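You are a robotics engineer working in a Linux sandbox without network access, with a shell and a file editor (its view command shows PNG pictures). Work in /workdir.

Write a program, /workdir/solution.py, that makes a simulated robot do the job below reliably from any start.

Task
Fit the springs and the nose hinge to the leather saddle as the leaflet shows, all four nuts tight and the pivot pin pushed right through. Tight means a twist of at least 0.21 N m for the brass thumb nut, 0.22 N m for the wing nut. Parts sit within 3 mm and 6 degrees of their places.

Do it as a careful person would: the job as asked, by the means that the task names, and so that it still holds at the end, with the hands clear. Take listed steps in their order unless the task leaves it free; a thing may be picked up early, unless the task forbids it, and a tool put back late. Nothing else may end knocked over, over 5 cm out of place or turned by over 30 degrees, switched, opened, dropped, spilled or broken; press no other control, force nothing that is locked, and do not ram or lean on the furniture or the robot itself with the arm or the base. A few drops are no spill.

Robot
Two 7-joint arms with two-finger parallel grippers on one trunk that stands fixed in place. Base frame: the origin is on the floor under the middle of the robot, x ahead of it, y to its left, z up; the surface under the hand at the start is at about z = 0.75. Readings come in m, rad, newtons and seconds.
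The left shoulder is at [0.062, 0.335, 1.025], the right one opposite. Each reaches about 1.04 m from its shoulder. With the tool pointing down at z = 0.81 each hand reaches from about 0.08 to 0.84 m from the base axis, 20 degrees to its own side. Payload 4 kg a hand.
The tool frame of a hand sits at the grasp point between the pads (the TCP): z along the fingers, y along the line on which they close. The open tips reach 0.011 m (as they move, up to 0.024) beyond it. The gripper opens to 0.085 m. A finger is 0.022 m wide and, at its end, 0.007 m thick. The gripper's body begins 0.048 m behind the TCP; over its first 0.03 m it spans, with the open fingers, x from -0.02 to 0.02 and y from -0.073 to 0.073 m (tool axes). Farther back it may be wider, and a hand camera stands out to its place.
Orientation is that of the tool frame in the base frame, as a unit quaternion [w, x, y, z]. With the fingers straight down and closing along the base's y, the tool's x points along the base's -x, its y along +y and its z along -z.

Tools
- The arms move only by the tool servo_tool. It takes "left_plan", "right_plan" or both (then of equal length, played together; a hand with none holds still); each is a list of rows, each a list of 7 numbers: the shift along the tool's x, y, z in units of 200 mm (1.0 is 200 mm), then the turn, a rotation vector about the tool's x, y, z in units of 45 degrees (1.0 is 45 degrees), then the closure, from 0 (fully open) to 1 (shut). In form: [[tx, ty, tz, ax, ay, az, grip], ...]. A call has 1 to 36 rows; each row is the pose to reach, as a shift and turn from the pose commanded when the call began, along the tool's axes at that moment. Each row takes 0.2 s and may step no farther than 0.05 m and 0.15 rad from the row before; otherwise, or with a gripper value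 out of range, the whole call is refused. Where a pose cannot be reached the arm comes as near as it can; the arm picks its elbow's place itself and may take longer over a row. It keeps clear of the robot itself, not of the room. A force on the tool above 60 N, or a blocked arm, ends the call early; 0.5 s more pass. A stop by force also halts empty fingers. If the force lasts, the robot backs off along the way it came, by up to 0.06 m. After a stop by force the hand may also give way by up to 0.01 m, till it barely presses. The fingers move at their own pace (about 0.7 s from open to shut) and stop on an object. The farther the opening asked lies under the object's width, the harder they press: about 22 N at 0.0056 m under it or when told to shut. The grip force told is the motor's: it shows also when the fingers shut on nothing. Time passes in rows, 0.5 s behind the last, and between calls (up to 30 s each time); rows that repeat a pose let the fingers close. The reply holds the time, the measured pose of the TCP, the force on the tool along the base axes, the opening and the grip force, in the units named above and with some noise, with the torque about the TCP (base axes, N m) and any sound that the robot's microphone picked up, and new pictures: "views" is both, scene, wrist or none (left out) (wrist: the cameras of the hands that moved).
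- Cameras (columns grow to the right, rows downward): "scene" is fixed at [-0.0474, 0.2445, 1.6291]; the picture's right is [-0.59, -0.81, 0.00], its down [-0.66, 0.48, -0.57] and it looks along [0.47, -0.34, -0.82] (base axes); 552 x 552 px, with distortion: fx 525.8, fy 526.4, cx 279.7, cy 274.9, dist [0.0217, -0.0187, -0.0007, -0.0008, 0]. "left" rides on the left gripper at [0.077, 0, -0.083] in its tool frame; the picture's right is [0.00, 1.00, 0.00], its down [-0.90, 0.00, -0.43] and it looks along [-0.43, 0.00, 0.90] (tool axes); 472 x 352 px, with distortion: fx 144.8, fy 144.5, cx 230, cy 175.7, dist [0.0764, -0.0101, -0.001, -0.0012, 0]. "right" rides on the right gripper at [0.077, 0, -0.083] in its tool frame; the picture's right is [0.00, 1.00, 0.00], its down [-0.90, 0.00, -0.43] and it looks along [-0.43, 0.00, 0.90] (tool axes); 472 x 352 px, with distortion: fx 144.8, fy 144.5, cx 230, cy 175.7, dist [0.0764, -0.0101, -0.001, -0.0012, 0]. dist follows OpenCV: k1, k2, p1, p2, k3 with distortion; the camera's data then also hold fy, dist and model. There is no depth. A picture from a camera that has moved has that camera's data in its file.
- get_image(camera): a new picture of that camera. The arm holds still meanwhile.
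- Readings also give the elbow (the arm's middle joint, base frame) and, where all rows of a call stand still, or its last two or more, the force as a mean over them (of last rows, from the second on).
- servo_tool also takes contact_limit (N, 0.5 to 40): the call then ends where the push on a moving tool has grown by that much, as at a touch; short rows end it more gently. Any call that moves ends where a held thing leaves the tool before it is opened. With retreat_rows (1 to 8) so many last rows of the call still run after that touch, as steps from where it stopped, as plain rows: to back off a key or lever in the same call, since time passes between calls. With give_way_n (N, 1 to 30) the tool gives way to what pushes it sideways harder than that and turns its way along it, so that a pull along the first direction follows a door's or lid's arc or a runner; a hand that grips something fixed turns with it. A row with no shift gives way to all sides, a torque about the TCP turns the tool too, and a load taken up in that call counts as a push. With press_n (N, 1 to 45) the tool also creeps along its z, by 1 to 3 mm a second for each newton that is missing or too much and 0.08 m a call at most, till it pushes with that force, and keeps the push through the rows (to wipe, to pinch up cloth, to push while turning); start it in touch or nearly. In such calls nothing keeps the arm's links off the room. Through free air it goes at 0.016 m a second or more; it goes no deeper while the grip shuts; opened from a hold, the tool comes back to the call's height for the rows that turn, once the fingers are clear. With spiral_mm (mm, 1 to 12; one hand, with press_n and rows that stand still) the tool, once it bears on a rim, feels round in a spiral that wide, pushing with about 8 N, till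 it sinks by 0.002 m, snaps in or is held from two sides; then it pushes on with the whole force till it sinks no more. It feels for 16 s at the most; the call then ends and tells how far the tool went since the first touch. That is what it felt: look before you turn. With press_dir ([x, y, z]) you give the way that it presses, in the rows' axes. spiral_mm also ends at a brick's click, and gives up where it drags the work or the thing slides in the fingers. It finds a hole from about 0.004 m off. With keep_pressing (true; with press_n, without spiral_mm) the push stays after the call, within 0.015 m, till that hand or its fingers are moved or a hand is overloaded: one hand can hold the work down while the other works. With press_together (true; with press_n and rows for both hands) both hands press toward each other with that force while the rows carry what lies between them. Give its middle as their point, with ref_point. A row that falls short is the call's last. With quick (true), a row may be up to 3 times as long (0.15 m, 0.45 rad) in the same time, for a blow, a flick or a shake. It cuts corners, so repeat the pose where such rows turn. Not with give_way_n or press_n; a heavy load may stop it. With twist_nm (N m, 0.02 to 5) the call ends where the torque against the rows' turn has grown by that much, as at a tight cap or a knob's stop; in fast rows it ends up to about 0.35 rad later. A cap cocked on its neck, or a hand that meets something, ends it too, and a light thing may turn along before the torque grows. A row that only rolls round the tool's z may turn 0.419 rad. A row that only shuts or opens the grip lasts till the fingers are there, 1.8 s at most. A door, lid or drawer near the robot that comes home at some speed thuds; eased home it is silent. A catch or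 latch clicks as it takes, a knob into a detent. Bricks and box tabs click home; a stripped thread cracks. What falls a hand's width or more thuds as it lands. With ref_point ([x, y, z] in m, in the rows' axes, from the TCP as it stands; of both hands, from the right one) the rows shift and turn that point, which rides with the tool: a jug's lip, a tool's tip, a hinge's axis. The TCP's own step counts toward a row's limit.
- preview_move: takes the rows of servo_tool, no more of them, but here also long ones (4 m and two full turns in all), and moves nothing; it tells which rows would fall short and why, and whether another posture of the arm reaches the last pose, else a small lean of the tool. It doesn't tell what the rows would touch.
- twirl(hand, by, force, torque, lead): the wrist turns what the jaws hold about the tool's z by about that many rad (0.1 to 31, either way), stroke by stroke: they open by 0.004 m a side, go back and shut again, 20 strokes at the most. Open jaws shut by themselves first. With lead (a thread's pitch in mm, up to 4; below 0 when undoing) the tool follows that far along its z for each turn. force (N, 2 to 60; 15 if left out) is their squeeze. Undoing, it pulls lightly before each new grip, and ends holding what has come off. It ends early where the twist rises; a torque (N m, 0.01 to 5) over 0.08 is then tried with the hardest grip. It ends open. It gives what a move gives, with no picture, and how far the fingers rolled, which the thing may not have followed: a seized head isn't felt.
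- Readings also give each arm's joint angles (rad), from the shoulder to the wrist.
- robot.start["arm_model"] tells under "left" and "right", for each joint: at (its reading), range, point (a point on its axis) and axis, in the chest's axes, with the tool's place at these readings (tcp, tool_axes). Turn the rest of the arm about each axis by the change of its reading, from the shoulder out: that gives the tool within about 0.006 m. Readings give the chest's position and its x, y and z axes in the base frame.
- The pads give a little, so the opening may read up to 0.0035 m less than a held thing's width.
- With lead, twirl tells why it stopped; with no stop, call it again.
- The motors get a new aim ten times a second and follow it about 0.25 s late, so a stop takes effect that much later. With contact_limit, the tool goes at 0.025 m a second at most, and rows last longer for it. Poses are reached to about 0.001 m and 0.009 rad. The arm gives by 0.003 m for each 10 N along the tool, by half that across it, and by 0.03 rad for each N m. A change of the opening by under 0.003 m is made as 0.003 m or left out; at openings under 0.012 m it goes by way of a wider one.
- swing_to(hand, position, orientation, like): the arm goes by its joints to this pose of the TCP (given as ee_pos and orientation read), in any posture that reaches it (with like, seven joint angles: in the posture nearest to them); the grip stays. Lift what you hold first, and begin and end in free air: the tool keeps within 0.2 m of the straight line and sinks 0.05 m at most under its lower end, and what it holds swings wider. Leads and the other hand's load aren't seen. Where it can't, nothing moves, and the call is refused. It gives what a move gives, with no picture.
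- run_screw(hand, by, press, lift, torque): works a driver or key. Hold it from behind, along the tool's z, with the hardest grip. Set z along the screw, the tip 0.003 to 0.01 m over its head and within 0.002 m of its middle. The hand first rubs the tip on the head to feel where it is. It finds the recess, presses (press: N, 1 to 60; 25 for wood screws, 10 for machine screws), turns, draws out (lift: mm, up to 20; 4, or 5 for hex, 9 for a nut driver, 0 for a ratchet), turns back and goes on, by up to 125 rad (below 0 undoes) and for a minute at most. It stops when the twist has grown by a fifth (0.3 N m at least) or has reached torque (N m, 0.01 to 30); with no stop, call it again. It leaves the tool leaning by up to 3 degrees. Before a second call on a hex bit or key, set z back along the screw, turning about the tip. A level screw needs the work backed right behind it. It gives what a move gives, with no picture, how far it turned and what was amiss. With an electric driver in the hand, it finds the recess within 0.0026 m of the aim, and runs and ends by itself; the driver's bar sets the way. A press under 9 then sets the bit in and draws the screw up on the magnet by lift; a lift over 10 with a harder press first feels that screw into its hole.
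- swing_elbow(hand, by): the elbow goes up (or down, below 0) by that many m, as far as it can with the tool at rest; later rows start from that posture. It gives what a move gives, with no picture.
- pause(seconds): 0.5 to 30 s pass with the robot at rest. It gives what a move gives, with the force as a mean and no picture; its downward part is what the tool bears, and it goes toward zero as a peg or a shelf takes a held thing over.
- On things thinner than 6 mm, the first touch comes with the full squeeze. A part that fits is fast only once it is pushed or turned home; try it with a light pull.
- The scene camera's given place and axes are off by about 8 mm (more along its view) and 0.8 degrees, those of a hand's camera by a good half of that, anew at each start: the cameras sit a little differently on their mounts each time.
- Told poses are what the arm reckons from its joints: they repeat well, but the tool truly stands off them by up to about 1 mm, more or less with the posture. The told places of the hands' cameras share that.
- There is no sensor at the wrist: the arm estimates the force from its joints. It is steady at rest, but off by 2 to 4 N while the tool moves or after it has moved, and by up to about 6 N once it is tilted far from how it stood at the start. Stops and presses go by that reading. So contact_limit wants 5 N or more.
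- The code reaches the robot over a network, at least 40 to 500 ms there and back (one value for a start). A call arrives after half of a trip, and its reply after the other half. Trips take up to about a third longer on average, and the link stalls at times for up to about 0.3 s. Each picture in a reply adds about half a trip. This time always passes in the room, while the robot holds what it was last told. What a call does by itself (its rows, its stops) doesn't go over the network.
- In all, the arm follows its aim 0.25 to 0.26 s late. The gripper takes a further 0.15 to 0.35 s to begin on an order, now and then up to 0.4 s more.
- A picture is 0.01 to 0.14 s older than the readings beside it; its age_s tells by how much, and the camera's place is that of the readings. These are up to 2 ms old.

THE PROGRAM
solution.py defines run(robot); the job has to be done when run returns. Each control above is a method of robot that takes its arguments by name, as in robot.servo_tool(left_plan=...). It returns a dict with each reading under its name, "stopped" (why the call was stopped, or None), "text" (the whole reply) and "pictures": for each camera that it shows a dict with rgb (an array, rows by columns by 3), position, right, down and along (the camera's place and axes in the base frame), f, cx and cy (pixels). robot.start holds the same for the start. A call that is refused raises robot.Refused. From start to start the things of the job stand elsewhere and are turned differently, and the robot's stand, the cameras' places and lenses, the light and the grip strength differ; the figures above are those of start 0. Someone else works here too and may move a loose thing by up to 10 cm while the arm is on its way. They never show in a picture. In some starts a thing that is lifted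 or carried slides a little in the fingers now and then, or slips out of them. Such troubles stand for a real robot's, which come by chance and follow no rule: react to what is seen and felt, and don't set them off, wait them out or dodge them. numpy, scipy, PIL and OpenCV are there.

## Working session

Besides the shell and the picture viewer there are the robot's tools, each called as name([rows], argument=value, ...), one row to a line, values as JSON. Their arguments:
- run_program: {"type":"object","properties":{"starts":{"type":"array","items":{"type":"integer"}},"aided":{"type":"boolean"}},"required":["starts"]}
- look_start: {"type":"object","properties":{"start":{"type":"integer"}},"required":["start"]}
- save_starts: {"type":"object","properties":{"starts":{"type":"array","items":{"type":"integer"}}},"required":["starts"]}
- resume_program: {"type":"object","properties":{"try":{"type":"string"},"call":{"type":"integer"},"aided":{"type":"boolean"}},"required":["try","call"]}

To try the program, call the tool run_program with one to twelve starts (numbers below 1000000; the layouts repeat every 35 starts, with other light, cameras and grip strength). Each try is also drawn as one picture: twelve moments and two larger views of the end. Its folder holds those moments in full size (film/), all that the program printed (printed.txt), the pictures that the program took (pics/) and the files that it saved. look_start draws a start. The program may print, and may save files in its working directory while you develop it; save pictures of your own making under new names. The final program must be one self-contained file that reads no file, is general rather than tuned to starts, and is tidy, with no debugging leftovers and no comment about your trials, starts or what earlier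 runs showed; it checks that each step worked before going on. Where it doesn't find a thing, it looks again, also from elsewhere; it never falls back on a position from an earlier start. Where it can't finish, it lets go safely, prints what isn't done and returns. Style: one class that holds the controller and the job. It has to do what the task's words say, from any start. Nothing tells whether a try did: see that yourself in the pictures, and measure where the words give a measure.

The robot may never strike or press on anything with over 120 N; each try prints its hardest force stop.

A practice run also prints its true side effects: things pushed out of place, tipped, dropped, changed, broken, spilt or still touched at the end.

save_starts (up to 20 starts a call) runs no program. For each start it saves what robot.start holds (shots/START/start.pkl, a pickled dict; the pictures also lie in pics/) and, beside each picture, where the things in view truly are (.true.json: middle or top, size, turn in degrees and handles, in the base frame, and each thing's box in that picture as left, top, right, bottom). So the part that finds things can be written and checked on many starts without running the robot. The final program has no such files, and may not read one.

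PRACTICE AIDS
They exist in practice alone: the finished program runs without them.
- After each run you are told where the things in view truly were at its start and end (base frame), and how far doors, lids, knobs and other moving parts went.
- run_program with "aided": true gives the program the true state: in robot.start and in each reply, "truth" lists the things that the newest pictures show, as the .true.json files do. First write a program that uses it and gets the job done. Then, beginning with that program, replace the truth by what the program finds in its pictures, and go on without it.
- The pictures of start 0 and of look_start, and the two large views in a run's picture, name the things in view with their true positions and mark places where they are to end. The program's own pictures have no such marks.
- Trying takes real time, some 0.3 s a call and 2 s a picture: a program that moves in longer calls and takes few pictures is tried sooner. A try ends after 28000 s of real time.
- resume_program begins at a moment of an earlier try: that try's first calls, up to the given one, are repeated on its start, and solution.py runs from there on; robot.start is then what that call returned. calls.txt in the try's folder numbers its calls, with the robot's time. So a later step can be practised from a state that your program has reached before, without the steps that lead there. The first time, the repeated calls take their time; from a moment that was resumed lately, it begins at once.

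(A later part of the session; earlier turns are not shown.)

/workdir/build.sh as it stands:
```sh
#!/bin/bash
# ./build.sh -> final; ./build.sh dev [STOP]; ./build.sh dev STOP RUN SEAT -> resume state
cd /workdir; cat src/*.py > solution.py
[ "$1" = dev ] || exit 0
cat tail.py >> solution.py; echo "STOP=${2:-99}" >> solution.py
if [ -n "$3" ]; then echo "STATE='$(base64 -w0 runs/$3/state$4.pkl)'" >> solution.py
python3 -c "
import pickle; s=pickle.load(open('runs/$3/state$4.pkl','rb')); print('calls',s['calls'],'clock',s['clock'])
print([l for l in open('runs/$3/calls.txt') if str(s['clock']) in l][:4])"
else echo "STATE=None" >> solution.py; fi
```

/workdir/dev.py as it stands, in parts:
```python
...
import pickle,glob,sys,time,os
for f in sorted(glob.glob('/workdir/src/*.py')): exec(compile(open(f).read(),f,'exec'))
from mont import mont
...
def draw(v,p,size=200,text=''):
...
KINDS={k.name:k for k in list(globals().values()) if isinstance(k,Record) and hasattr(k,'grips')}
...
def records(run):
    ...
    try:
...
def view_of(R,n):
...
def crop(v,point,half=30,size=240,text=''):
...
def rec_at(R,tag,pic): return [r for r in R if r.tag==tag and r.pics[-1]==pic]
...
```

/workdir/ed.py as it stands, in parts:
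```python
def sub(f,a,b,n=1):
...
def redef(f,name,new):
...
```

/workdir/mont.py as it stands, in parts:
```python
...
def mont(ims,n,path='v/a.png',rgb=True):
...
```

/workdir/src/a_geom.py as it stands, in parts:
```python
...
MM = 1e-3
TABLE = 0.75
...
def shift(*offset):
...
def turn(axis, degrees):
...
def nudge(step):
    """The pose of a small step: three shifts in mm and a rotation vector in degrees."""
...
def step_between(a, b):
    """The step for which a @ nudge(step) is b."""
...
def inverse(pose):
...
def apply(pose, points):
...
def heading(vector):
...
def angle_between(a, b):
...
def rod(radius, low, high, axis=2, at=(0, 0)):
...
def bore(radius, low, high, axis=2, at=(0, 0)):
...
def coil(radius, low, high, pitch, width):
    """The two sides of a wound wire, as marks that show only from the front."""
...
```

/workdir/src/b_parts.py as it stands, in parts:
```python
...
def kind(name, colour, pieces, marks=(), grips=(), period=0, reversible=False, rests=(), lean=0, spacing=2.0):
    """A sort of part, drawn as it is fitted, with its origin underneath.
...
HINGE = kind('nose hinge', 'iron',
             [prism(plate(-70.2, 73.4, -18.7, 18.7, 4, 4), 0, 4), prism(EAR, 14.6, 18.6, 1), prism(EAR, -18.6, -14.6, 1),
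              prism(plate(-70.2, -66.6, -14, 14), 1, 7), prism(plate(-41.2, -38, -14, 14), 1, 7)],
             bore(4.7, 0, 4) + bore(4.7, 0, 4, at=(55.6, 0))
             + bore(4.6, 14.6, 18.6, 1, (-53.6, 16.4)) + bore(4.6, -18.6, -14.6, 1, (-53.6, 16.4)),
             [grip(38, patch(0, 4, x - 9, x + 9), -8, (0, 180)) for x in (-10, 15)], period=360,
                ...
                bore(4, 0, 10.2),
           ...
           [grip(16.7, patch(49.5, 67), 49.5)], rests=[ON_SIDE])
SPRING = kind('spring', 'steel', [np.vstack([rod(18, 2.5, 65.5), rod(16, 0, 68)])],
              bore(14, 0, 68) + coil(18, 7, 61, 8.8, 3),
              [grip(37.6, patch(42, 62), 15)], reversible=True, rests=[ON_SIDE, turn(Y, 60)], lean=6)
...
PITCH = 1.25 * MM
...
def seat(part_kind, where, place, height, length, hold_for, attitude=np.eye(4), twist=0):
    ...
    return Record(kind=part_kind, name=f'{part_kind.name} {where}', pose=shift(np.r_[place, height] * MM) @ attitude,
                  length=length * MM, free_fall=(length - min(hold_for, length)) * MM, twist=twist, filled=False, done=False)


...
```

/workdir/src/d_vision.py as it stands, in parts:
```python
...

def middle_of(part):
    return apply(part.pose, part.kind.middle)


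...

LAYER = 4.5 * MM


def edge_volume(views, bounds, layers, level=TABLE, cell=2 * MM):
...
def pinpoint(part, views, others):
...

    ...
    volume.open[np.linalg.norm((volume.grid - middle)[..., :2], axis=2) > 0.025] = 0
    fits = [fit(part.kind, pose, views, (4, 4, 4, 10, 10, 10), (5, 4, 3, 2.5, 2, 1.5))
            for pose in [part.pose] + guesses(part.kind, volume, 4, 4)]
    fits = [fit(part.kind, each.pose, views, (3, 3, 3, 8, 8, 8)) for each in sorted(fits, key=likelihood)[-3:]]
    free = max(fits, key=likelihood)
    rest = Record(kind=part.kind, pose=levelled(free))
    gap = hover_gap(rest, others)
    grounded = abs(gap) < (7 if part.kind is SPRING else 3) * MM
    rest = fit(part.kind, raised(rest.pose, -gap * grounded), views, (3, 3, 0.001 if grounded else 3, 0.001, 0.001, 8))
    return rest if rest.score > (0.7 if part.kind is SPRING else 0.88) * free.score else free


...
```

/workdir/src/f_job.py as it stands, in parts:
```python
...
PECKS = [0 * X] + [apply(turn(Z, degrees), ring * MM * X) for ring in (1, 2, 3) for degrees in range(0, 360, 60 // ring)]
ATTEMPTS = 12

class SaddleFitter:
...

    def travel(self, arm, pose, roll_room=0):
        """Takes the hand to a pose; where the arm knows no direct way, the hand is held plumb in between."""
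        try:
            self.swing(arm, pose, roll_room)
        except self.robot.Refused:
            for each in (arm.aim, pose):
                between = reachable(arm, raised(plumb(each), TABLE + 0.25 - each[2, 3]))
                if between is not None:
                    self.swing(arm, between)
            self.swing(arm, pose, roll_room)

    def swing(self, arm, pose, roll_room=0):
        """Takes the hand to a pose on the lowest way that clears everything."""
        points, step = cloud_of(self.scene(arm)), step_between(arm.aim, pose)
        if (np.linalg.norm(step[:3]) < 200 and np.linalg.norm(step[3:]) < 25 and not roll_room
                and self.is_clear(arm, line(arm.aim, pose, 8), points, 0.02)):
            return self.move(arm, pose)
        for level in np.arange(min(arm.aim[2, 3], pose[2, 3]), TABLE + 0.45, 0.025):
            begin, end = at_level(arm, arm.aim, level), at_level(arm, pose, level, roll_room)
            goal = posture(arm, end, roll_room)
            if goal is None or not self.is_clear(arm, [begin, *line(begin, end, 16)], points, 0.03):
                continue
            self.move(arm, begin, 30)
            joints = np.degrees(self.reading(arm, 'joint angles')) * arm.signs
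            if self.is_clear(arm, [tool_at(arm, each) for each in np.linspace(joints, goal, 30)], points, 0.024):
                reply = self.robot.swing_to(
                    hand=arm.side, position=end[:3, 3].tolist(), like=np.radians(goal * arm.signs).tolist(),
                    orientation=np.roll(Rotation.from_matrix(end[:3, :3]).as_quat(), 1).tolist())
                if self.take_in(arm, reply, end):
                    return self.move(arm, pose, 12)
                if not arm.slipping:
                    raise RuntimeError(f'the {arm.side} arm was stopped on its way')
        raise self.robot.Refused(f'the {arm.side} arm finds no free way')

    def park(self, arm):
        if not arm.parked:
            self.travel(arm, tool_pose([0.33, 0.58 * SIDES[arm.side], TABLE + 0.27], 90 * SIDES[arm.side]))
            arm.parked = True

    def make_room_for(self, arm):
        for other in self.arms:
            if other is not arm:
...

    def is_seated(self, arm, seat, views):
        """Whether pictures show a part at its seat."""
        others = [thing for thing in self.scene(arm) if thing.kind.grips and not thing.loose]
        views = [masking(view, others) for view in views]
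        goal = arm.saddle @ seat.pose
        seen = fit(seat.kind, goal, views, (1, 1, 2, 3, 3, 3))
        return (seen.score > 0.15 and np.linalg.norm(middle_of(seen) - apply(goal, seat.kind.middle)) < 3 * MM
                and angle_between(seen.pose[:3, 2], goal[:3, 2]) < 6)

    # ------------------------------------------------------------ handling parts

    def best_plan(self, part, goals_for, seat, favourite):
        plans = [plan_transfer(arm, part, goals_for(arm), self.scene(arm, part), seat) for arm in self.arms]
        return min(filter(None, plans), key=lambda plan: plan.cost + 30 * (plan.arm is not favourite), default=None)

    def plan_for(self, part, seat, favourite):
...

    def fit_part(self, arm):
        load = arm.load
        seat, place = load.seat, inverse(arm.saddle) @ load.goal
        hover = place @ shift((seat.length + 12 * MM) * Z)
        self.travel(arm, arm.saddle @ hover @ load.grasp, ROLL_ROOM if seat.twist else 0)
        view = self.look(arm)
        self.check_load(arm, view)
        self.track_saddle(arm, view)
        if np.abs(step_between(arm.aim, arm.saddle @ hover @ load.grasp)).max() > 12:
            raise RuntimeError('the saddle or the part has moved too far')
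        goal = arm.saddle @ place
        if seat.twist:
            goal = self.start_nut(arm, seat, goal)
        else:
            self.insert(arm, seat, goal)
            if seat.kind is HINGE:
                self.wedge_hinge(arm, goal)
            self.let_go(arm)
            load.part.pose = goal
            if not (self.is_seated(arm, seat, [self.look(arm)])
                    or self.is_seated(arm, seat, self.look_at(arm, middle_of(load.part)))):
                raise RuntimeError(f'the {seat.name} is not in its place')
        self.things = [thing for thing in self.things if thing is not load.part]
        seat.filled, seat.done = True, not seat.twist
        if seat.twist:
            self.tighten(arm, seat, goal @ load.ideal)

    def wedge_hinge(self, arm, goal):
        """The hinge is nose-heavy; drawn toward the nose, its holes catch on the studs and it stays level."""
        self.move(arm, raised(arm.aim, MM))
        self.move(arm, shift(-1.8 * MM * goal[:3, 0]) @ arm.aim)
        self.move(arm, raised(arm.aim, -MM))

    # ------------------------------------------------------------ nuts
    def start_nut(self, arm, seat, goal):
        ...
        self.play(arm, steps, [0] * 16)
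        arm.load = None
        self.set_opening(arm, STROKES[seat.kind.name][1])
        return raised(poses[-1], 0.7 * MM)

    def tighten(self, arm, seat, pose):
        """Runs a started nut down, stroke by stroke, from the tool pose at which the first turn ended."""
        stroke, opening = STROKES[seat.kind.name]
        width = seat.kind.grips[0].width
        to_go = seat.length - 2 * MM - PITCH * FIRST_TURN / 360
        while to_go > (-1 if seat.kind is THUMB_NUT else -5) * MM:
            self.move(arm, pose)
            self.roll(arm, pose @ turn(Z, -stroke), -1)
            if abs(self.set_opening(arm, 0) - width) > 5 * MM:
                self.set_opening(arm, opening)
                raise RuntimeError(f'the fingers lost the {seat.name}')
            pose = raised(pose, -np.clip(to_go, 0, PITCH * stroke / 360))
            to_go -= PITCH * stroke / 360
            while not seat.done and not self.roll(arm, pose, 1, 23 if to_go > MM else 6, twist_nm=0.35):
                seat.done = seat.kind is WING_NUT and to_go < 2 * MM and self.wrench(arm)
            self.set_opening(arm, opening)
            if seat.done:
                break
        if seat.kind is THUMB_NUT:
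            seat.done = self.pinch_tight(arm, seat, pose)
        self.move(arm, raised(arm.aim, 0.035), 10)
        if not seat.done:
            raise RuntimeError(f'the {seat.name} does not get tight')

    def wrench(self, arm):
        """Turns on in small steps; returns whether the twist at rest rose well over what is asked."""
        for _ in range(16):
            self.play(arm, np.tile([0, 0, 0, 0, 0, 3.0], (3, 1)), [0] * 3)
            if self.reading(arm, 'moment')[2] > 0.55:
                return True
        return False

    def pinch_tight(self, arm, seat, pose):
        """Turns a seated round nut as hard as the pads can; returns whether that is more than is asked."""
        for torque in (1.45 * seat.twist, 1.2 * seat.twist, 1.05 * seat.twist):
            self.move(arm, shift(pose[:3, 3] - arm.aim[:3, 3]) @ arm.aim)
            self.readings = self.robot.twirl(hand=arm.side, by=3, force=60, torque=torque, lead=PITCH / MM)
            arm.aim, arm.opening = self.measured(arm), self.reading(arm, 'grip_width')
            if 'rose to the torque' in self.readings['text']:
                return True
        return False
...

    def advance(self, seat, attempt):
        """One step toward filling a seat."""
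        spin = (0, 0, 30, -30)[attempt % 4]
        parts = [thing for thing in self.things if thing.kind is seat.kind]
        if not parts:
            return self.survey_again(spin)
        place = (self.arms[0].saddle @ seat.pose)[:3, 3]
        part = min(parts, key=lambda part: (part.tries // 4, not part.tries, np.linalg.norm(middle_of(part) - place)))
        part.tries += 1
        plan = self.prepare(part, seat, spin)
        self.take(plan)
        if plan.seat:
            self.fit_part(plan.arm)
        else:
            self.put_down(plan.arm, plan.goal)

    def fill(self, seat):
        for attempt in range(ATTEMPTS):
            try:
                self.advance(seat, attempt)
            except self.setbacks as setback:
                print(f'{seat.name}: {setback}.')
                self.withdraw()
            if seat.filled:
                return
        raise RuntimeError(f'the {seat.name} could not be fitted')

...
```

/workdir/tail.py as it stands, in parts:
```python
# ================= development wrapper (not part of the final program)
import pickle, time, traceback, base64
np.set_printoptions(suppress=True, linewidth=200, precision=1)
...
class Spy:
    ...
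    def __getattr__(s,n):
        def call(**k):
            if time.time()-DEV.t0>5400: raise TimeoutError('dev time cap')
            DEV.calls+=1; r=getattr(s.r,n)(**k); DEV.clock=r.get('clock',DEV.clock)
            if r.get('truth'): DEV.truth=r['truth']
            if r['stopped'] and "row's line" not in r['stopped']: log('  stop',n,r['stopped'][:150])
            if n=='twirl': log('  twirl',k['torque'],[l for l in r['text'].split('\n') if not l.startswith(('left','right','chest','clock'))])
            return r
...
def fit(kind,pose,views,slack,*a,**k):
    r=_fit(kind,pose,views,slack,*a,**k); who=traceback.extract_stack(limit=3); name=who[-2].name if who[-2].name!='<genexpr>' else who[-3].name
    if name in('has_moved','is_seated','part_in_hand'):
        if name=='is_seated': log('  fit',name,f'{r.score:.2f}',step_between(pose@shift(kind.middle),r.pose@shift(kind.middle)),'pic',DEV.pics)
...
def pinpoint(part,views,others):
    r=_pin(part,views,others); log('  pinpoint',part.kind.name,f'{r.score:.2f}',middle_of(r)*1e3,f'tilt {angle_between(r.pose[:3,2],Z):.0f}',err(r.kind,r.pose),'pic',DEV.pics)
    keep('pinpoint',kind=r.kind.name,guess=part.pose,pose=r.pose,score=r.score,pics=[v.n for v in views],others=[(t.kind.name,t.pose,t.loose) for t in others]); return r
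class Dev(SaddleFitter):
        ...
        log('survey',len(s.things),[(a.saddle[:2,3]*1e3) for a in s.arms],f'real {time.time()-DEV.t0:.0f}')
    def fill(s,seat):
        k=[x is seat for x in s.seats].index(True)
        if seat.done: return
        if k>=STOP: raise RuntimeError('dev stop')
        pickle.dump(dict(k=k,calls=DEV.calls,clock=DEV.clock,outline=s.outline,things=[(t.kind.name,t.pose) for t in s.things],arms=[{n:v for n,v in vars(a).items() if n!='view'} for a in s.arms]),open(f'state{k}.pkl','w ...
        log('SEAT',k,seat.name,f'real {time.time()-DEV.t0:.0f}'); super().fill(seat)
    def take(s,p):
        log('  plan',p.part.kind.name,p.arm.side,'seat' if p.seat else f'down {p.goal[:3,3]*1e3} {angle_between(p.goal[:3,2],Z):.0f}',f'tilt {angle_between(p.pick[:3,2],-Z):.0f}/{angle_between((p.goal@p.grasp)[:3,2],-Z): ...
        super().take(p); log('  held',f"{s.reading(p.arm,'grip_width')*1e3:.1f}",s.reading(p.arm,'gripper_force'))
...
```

```bash
cd /workdir && cat > /tmp/e4.py <<'E'
import sys; sys.path.insert(0,'/workdir')
from ed import *
redef('f','travel','''
    def travel(self, arm, pose, roll_room=0):
        """Takes the hand to a pose; where there is no direct way, the hand is held plumb in between."""
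        if self.swing(arm, pose, roll_room):
            return
        for each in (arm.aim, pose):
            between = reachable(arm, raised(plumb(each), TABLE + 0.25 - each[2, 3]))
            if between is not None:
                self.swing(arm, between)
        if not self.swing(arm, pose, roll_room):
            raise RuntimeError(f'the {arm.side} arm finds no free way')
''')
redef('f','swing','''
    def swing(self, arm, pose, roll_room=0):
        """Takes the hand to a pose on the lowest way that clears everything; returns whether there was one."""
        points, step = cloud_of(self.scene(arm)), step_between(arm.aim, pose)
        if (np.linalg.norm(step[:3]) < 200 and np.linalg.norm(step[3:]) < 25 and not roll_room
                and self.is_clear(arm, line(arm.aim, pose, 8), points, 0.02)):
            self.move(arm, pose)
            return True
        for level in np.arange(min(arm.aim[2, 3], pose[2, 3]), TABLE + 0.45, 0.025):
            begin, end = at_level(arm, arm.aim, level), at_level(arm, pose, level, roll_room)
            goal = posture(arm, end, roll_room)
            if goal is None or not self.is_clear(arm, [begin, *line(begin, end, 16)], points, 0.03):
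                continue
            self.move(arm, begin, 30)
            joints = np.degrees(self.reading(arm, 'joint angles')) * arm.signs
            if not self.is_clear(arm, [tool_at(arm, each) for each in np.linspace(joints, goal, 30)], points, 0.024):
                continue
            try:
                reply = self.robot.swing_to(
                    hand=arm.side, position=end[:3, 3].tolist(), like=np.radians(goal * arm.signs).tolist(),
                    orientation=np.roll(Rotation.from_matrix(end[:3, :3]).as_quat(), 1).tolist())
            except self.robot.Refused:
                return False
            if self.take_in(arm, reply, end):
                self.move(arm, pose, 12)
                return True
            if not arm.slipping:
                raise RuntimeError(f'the {arm.side} arm was stopped on its way')
        return False
''')
redef('f','is_seated','''
    def is_seated(self, arm, seat, views):
        """Whether pictures show a part at its seat."""
        others = [thing for thing in self.scene(arm) if thing.kind.grips and not thing.loose]
        views = [masking(view, others) for view in views]
        goal = arm.saddle @ seat.pose
        seen = best_spin(seat.kind, goal, views, (1, 1, 2, 3, 3, 3))
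        return (seen.score > 0.12 and np.linalg.norm(middle_of(seen) - apply(goal, seat.kind.middle)) < 3 * MM
                and angle_between(seen.pose[:3, 2], goal[:3, 2]) < 6)

    def look_at_seat(self, seat):
        views = self.look_at(seat.arm, apply(seat.arm.saddle @ seat.pose, seat.kind.middle))
        self.track_saddle(seat.arm, views[0])
        return views
''')
redef('f','fit_part','''
    def fit_part(self, arm):
        load = arm.load
        seat, place = load.seat, inverse(arm.saddle) @ load.goal
        hover = place @ shift((seat.length + 12 * MM) * Z)
        for _ in range(3):
            self.travel(arm, arm.saddle @ hover @ load.grasp, ROLL_ROOM if seat.twist else 0)
            view = self.look(arm)
            self.check_load(arm, view)
            self.track_saddle(arm, view)
            if np.abs(step_between(arm.aim, arm.saddle @ hover @ load.grasp)).max() < 12:
                break
        else:
            raise RuntimeError('the saddle or the part does not stay in its place')
        if self.reading(arm, 'grip_width') < load.hold.width - 4 * MM:
            raise RuntimeError(f'the {seat.kind.name} has turned in the fingers')
        goal, seat.arm, seat.part, seat.grasp = arm.saddle @ place, arm, load.part, load.ideal
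        if seat.twist:
            pose = self.start_nut(arm, seat, goal) @ seat.grasp
            self.note_filled(seat)
            return self.tighten(arm, seat, pose)
        self.insert(arm, seat, goal)
        if seat.kind is HINGE:
            self.wedge_hinge(arm, goal)
        load.part.pose = goal
        self.let_go(arm)
        if self.is_seated(arm, seat, [self.look(arm)]):
            self.note_filled(seat)

    def note_filled(self, seat):
        self.things = [thing for thing in self.things if thing is not seat.part]
        seat.filled, seat.done = True, not seat.twist
''')
sub('f',"""        arm.load = None
        self.set_opening(arm, STROKES""","""        arm.load, seat.to_go = None, seat.length - 2 * MM - PITCH * FIRST_TURN / 360
        self.set_opening(arm, STROKES""")
redef('f','tighten','''
    def tighten(self, arm, seat, pose):
        """Runs a started nut down, stroke by stroke, from the tool pose at which its last turn ended."""
        stroke, opening = STROKES[seat.kind.name]
        while not seat.done and seat.to_go > (-1 if seat.kind is THUMB_NUT else -5) * MM:
            self.move(arm, pose)
            self.roll(arm, pose @ turn(Z, -stroke), -1)
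            try:
                if abs(self.set_opening(arm, 0) - seat.kind.grips[0].width) > 5 * MM:
                    raise RuntimeError(f'the fingers lost the {seat.name}')
                pose = raised(pose, -np.clip(seat.to_go, 0, PITCH * stroke / 360))
                seat.to_go -= PITCH * stroke / 360
                seat.done = self.turn_nut(arm, seat, pose)
            finally:
                self.set_opening(arm, opening)
        if seat.kind is THUMB_NUT:
            seat.done = self.pinch_tight(arm, seat, pose)
        if not seat.done:
            raise RuntimeError(f'the {seat.name} does not get tight')
        self.move(arm, raised(arm.aim, 0.035), 10)

    def turn_nut(self, arm, seat, pose):
        """One stroke; returns whether it ended with the nut tight."""
        for _ in range(4):
            if self.roll(arm, pose, 1, 23 if seat.to_go > MM else 6, twist_nm=0.35):
                return False
            if seat.to_go < 2 * MM and (seat.kind is THUMB_NUT or self.wrench(arm)):
                return seat.kind is WING_NUT
        raise RuntimeError(f'the {seat.name} binds on its way down')

    def regain_nut(self, seat):
        """Finds a started nut on its stud again, and goes on with it."""
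        arm, views = seat.arm, self.look_at_seat(seat)
        goal = arm.saddle @ seat.pose
        seen = max((fit(seat.kind, goal @ turn(Z, spin) @ shift(share * seat.length * Z), views, (1, 1, 3, 1, 1, 10))
                    for spin in range(0, 180, 20) for share in (0, 0.4, 0.8)), key=score_of)
        if seen.score < 0.15:
            seat.filled, seat.part.pose, seat.part.lost = False, goal, True
            self.things.append(seat.part)
            raise RuntimeError(f'the {seat.name} has come off')
        change = inverse(goal) @ seen.pose
        seat.to_go = max(change[2, 3], 0)
        nut = goal @ shift(seat.to_go * Z) @ turn(Z, heading(change[:, 0]))
        poses = [nut @ turn(Z, spin) @ seat.grasp for spin in range(0, 360, seat.kind.period or 15)]
        stroke, opening = STROKES[seat.kind.name]
        pose = next((pose for pose in poses if posture(arm, pose, stroke) is not None), poses[0])
        self.travel(arm, raised(pose, 0.035), stroke)
        self.set_opening(arm, opening)
        if self.push(arm, pose, 2) > 2 * MM:
            raise RuntimeError(f'the fingers met something beside the {seat.name}')
        self.roll(arm, pose @ turn(Z, stroke), 1)
        self.tighten(arm, seat, pose @ turn(Z, stroke))
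''')
redef('f','advance','''
    def advance(self, seat, attempt):
        """One step toward having a seat done."""
        spin = (0, 0, 30, -30)[attempt % 4]
        for arm in self.arms:
            if arm.load:
                self.lay_aside(arm)
        if seat.filled:
            return self.regain_nut(seat)
        if seat.part and not seat.twist and self.is_seated(seat.arm, seat, self.look_at_seat(seat)):
            return self.note_filled(seat)
        seat.part = None
        parts = [thing for thing in self.things if thing.kind is seat.kind]
        if not parts:
            return self.survey_again(spin)
        place = (self.arms[0].saddle @ seat.pose)[:3, 3]
        part = min(parts, key=lambda part: (part.tries // 5, not part.tries, np.linalg.norm(middle_of(part) - place)))
        part.tries += 1
        plan = self.prepare(part, seat, spin)
        self.take(plan)
        if plan.seat:
            self.fit_part(plan.arm)
        else:
            self.put_down(plan.arm, plan.goal)
''')
sub('f',"            if seat.filled:\n                return\n","            if seat.done:\n                return\n")
sub('f',"ATTEMPTS = 12","ATTEMPTS = 16")
sub('b',"twist=twist, filled=False, done=False)","twist=twist,\n                  filled=False, done=False, part=None, arm=None, grasp=None, to_go=0)")
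sub('d',"def middle_of(",'''def score_of(part):
    return part.score


def best_spin(part_kind, pose, views, slack):
    """A fit that is tried at several turns where the part's winding shows them."""
    spins = range(0, 360, 90) if part_kind is SPRING else [0]
    return max((fit(part_kind, pose @ turn(Z, spin), views, slack) for spin in spins), key=score_of)


def middle_of(''')
sub('d',"""    fits = [fit(part.kind, each.pose, views, (3, 3, 3, 8, 8, 8)) for each in sorted(fits, key=likelihood)[-3:]]
    free = max(fits, key=likelihood)
""","""    free = max((best_spin(part.kind, each.pose, views, (3, 3, 3, 8, 8, 8)) for each in sorted(fits, key=likelihood)[-3:]),
               key=likelihood)
    centre = shift(part.kind.middle)
    fits = [fit(part.kind, free.pose @ centre @ turn(axis, degrees) @ inverse(centre), views, (3, 3, 3, 8, 8, 8), (4, 3, 2.5, 2, 1.5, 1.5))
            for axis in (X, Y, Z) for degrees in (20, -20)]
    free = max([free, *fits], key=likelihood)
""")
sub('d',"    rest = fit(part.kind, raised(rest.pose","    rest = best_spin(part.kind, raised(rest.pose")
sub('tail.py',"name=who[-2].name if who[-2].name!='<genexpr>' else who[-3].name","name=[w.name for w in who if w.name not in('<genexpr>','best_spin','fit')][-1]")
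sub('tail.py',"who=traceback.extract_stack(limit=3)","who=traceback.extract_stack(limit=5)")
sub('tail.py',"            DEV.calls+=1; r=getattr(s.r,n)(**k); DEV.clock=r.get('clock',DEV.clock)","""            DEV.calls+=1
            try: r=getattr(s.r,n)(**k)
            except s.Refused as e: log('  refused',n,e); raise
            DEV.clock=r.get('clock',DEV.clock)""")
E
python3 /tmp/e4.py; cat > /tmp/s2.py <<'E'
import sys; sys.path.insert(0,'/workdir')
from dev import *
ims=[]
for run,pics in (('031_start11',(63,108,114)),('031_start1',(64,74,98))):
    R=records(run)
    for pic in pics:
        r=rec_at(R,'pinpoint',pic)[0]; others=[Record(kind=KINDS[n],pose=p,loose=l) for n,p,l in r.others]
        vs=[masking(view_of(R,n),[o for o in others if o.kind.grips]) for n in r.pics]
        t=time.time(); f=pinpoint(Record(kind=KINDS[r.kind],pose=r.guess),vs,others)
        print(run,pic,r.kind,f'{r.score:.2f}->{f.score:.2f} tilt {angle_between(f.pose[:3,2],Z):.0f} {time.time()-t:.1f}s',middle_of(f)*1e3)
        ims+=[draw(v,f,200,f'{pic} {f.score:.2f}') for v in vs]
mont(ims,6)
E
python3 /tmp/s2.py; cat mont.py
```

```text
031_start11 63 pivot block 0.35->0.35 tilt 84 0.7s [ 669.41 -348.69  772.59]
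031_start11 108 spring 0.20->0.45 tilt 2 0.8s [645.09 167.7  782.01]
031_start11 114 spring 0.21->0.50 tilt 3 0.8s [723.99 272.88 781.84]
031_start1 64 wing nut 0.35->0.40 tilt 140 1.0s [ 530.31 -236.98  764.45]
031_start1 74 wing nut 0.43->0.43 tilt 88 1.1s [ 373.15 -335.5   758.23]
031_start1 98 wing nut 0.49->0.49 tilt 146 1.0s [ 529.98 -237.31  764.51]
import cv2,numpy as np
def mont(ims,n,path='v/a.png',rgb=True):
    h=max(i.shape[0] for i in ims); w=max(i.shape[1] for i in ims)
    ims=[cv2.copyMakeBorder(np.ascontiguousarray(i if i.ndim==3 else np.dstack([i]*3)),0,h-i.shape[0],0,w-i.shape[1],0) for i in ims]
    while len(ims)%n: ims.append(ims[0]*0)
    m=np.vstack([np.hstack(ims[i:i+n]) for i in range(0,len(ims),n)])
    cv2.imwrite(path,m[:,:,::-1] if rgb else m)
```

View /workdir/v/a.png

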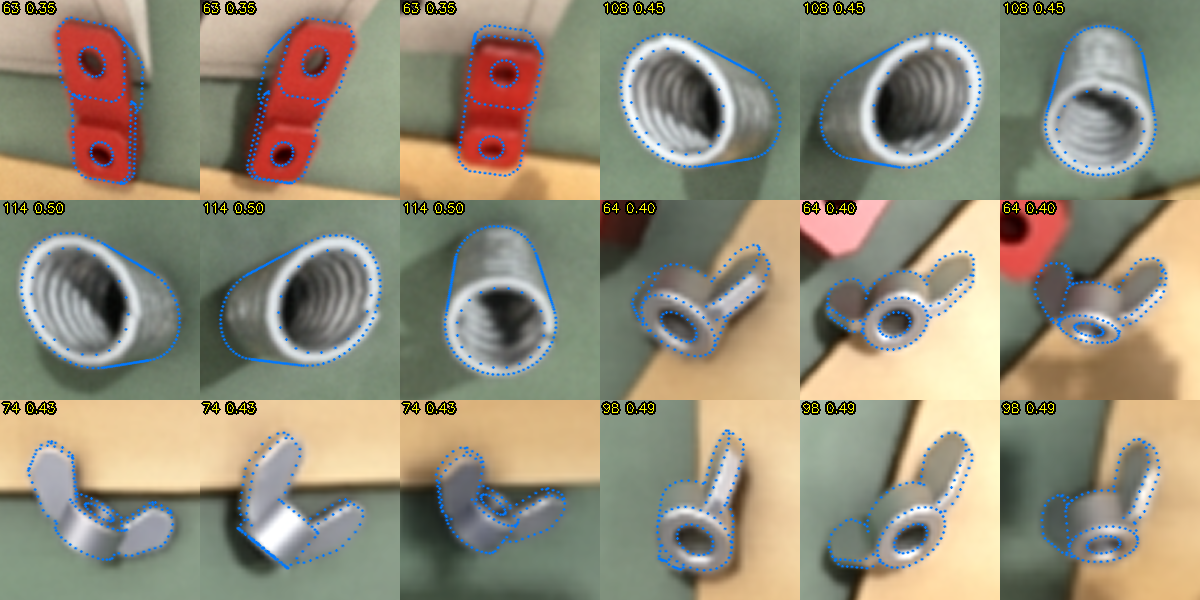

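```bash
cd /workdir && cat > /tmp/s3.py <<'E'
import sys; sys.path.insert(0,'/workdir')
from dev import *
R=records('031_start11'); r=rec_at(R,'pinpoint',63)[0]; vs=[view_of(R,n) for n in r.pics]
print([t for t in vs[0].truth if 'block' in t['name']])
rng=np.random.default_rng(0); c=shift(BLOCK.middle)
F=sorted([fit(BLOCK,r.pose@c@nudge(rng.normal(0,[3,3,3,20,25,20]))@inverse(c),vs,(4,4,4,10,10,10),(5,4,3,2.5,2,1.5)) for i in range(80)],key=score_of)[::-1]
for f in F[:6]: print(f'{f.score:.2f} {angle_between(f.pose[:3,2],Z):.0f}',step_between(r.pose@c,f.pose@c))
ims=[draw(v,F[0],260) for v in vs]+[crop(v,middle_of(F[0])*1e3,30,260) for v in vs]; mont(ims,3)
for pic in (108,114):
    r=rec_at(R,'pinpoint',pic)[0]; vs=[view_of(R,n) for n in r.pics]; out=[]
    for top,ro,ri in itertools.product((65,66,67,68),(17.6,18,18.5),(14,14.6,15.2)):
        K=kind('spring','steel',[np.vstack([rod(ro,2.5,top-2.5),rod(ro-2,0,top)])],bore(ri,0,top)+coil(18,7,61,8.8,3))
        out.append((round(float(fit(K,r.pose,vs,(3,3,.001,.001,.001,8)).score),2),top,ro,ri))
    print(sorted(out)[::-1][:8])
E
python3 /tmp/s3.py
```

```text
[{'name': 'pivot block', 'centre': [0.67, -0.35, 0.774], 'size': [0.027, 0.024, 0.054], 'yaw': 171.0, 'tilt': 65, 'foot_top_z': [0.75, 0.797]}]
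0.36 83 [-0.28 -0.23  0.15  0.02 -0.97 -1.64]
0.33 86 [ 0.45 -0.02 -0.11 -1.55  2.48 -1.51]
0.32 81 [-0.5   0.52  0.36  1.15 -2.23  4.22]
0.31 85 [-0.25  0.82 -0.    3.07  1.48  8.11]
0.25 78 [ 0.07  0.07  1.24 -0.27 -5.86 -2.69]
0.25 93 [ 2.3   2.11 -0.01 -1.18  9.35  5.47]
[(0.45, 66, 17.6, 14), (0.42, 65, 17.6, 14), (0.41, 66, 18, 14), (0.41, 65, 18, 14), (0.4, 67, 17.6, 14), (0.39, 68, 17.6, 14), (0.39, 67, 18, 14), (0.39, 65, 18.5, 14)]
[(0.5, 66, 17.6, 14), (0.46, 67, 17.6, 14), (0.45, 66, 18, 14), (0.44, 65, 18, 14), (0.43, 65, 17.6, 14), (0.41, 67, 17.6, 14.6), (0.41, 66, 17.6, 14.6), (0.41, 65, 18, 14.6)]
```

View /workdir/v/a.png

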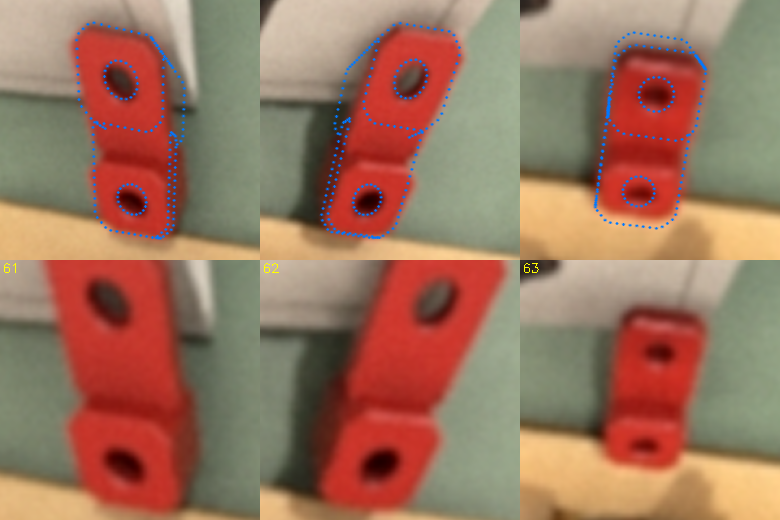

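```bash
cd /workdir && cat > /tmp/e5.py <<'E'
import sys; sys.path.insert(0,'/workdir')
from ed import *
sub('d',"""    centre = shift(part.kind.middle)
    fits = [fit(part.kind, free.pose @ centre @ turn(axis, degrees) @ inverse(centre), views, (3, 3, 3, 8, 8, 8), (4, 3, 2.5, 2, 1.5, 1.5))
            for axis in (X, Y, Z) for degrees in (20, -20)]
    free = max([free, *fits], key=likelihood)
""","""    centre = shift(middle_of(free))
    fits = [fit(part.kind, centre @ turn(Z, flip) @ turn(axis, degrees) @ inverse(centre) @ free.pose, views, *WIDE_FIT)
            for flip in (0, 180) for axis in free.pose[:3, :3].T for degrees in (22, -22)]
    free = max(free, fit(part.kind, max(fits, key=likelihood).pose, views, (3, 3, 3, 8, 8, 8)), key=likelihood)
""")
sub('d',"""    fits = [fit(part.kind, pose, views, (4, 4, 4, 10, 10, 10), (5, 4, 3, 2.5, 2, 1.5))
            for pose in [part.pose]""","""    fits = [fit(part.kind, pose, views, *WIDE_FIT) for pose in [part.pose]""")
sub('d',"LAYER = 4.5 * MM\n","LAYER = 4.5 * MM\nWIDE_FIT = (4, 4, 4, 10, 10, 10), (5, 4, 3, 2.5, 2, 1.5)\n")
sub('b',"rod(18, 2.5, 65.5), rod(16, 0, 68)","rod(17.8, 2.5, 63.5), rod(15.8, 0, 66)")
sub('b',"bore(14, 0, 68) + coil(18, 7, 61, 8.8, 3)","bore(14, 0, 66) + coil(17.8, 6, 60, 8.8, 3)")
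E
python3 /tmp/e5.py; python3 /tmp/s2.py; cat t3.py
```

```text
031_start11 63 pivot block 0.35->0.55 tilt 65 0.8s [ 672.09 -348.96  773.6 ]
031_start11 108 spring 0.20->0.43 tilt 0 0.9s [645.67 168.21 783.  ]
031_start11 114 spring 0.21->0.47 tilt 0 0.8s [725.12 273.02 783.  ]
031_start1 64 wing nut 0.35->0.52 tilt 145 1.0s [ 530.2  -237.26  764.22]
031_start1 74 wing nut 0.43->0.42 tilt 87 1.1s [ 373.15 -335.5   758.31]
031_start1 98 wing nut 0.49->0.49 tilt 146 1.1s [ 529.98 -237.31  764.51]
from dev import *
def one(run):
    vs,cal,tr=survey(run); s=start(int(run.split('start')[1])); out=[run[9:]]
    arms=[arm_figures(s,h) for h in SIDES]
    for a in arms: a.saddle=cal[a.side][1]; a.view=[v for v in vs if v.side==a.side][0]
    things=parts_of(run); things.append(find_rails(vs,[t for t in things if t.kind is BOARD])); things.append(Record(kind=SADDLE,pose=cal['right'][1]))
    for t in things: t.loose=bool(t.kind.grips) or t.kind is LEAFLET
    for t in things:
        if t.kind.grips: t.pose=pinpoint(t,best_views(vs,middle_of(t)),things).pose
    outline=cv2.convexHull(np.float32(cloud_of(things)[1:,:2]))[:,0]; T0=time.time()
    for seat_ in leaflet_steps():
        part=[t for t in things if t.kind is seat_.kind and t.loose][0]; others=[t for t in things if t is not part]; log=''
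        for it in range(3):
            t0=time.time(); P=[p for a in arms if (p:=plan_transfer(a,part,seat_goals(a,seat_),others,seat_))]; how=''
            if not P:
                able=[a for a in arms if posture(a,tool_pose((a.saddle@seat_.pose)[:3,3]+(seat_.length+.04)*Z,0)) is not None] or arms
                spots=free_spots(part.kind,others,outline,able,middle_of(part))
                for how,att in(('U',seat_.pose),('S',unrolled(part.pose))):
                    P=[p for a in arms if (p:=plan_transfer(a,part,resting_goals(part.kind,att,spots),others))]
                    if P: break
            if not P: log+=' NONE'; break
            p=min(P,key=lambda p:p.cost); a,b=angle_between(p.pick[:3,2],-Z),angle_between((p.goal@p.grasp)[:3,2],-Z)
            if how or a>12 or b>12 or p.spare<.01 or time.time()-t0>8 or log: log+=f' {how}{p.arm.side[0]}{a:.0f}/{b:.0f}c{p.cost:.0f}t{time.time()-t0:.0f}'
            if not how: break
            part.pose=p.goal
        if log: out.append(part.kind.name.split()[-1 if 'nut' not in part.kind.name else 0]+log)
        part.pose=cal['right'][1]@seat_.pose; part.loose=False
    return ', '.join(out)+f' T{time.time()-T0:.0f}'
if __name__=='__main__':
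    from multiprocessing import Pool
    for o in Pool(2).imap(one,[os.path.basename(d) for a in sys.argv[1:] for d in sorted(glob.glob('runs/'+a))],1): print(o,flush=True)
```

```bash
cd /workdir && cat > /tmp/e6.py <<'E'
import sys; sys.path.insert(0,'/workdir')
from ed import *
sub('tail.py',"    def fill(s,seat):\n        k=[x is seat for x in s.seats].index(True)\n","""    def prep(s):
        for n in range(22):
            L=[t for t in s.things if t.kind.grips and t.kind is not PIN and t.tries<7 and (t.lost or (abs(t.pose[2,2]) if t.kind.reversible else t.pose[2,2])<.97)]
            if not L: break
            t=L[0]; t.tries+=1; log('PREP',t.kind.name,t.tries)
            try:
                p=s.prepare(t,None,(0,0,30,-30)[t.tries%4])
                if abs(t.pose[2,2])<.99 or t.pose[2,2]<0 and not t.kind.reversible: s.take(p); s.put_down(p.arm,p.goal)
            except s.setbacks as e: print(e); s.withdraw()
    def take_stock(s,views):
        import fcntl
        with open(f'/tmp/stock{os.getpid()%2}.lock','w') as f: fcntl.flock(f,fcntl.LOCK_EX); super().take_stock(views)
    def fill(s,seat):
        k=[x is seat for x in s.seats].index(True)
        if k<FIRST: return
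""")
sub('tail.py',"        if k>=STOP: raise RuntimeError('dev stop')\n","")
sub('tail.py',"        log('SEAT',k,","        if STOP==0: s.prep()\n        if k>=STOP: raise RuntimeError('dev stop')\n        log('SEAT',k,")
sub('tail.py',"import pickle, time, traceback, base64","import pickle, time, traceback, base64, os\nFIRST=0")
sub('tail.py',">5400:",">7200:")
sub('tail.py',"""f'tilt {angle_between(r.pose[:3,2],Z):.0f}',err""","""f'tilt {angle_between(r.pose[:3,2],Z):.0f} roll {np.degrees(np.arcsin(r.pose[2,1])):.0f}',err""")
sub('tail.py',"""fall {p.fall*1e3:.0f}',p.grasp[:3,3]*1e3)""","""fall {p.fall*1e3:.0f} w{p.hold.width*1e3:.0f}')""")
E
python3 /tmp/e6.py; ./build.sh dev 0; python3 -c "import solution"; cat > mon.sh <<'E'
#!/bin/bash
while true; do echo "$(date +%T) $(free -m | awk '/Mem/{print $3"/"$2}') $(ps -eo rss,comm | awk '/python/{printf "%d ", $1/1024}')"; sleep 15; done
E
chmod +x mon.sh; (setsid nohup timeout 3000 ./mon.sh > /tmp/mon.log 2>&1 &)
```

```text
(no output)
```

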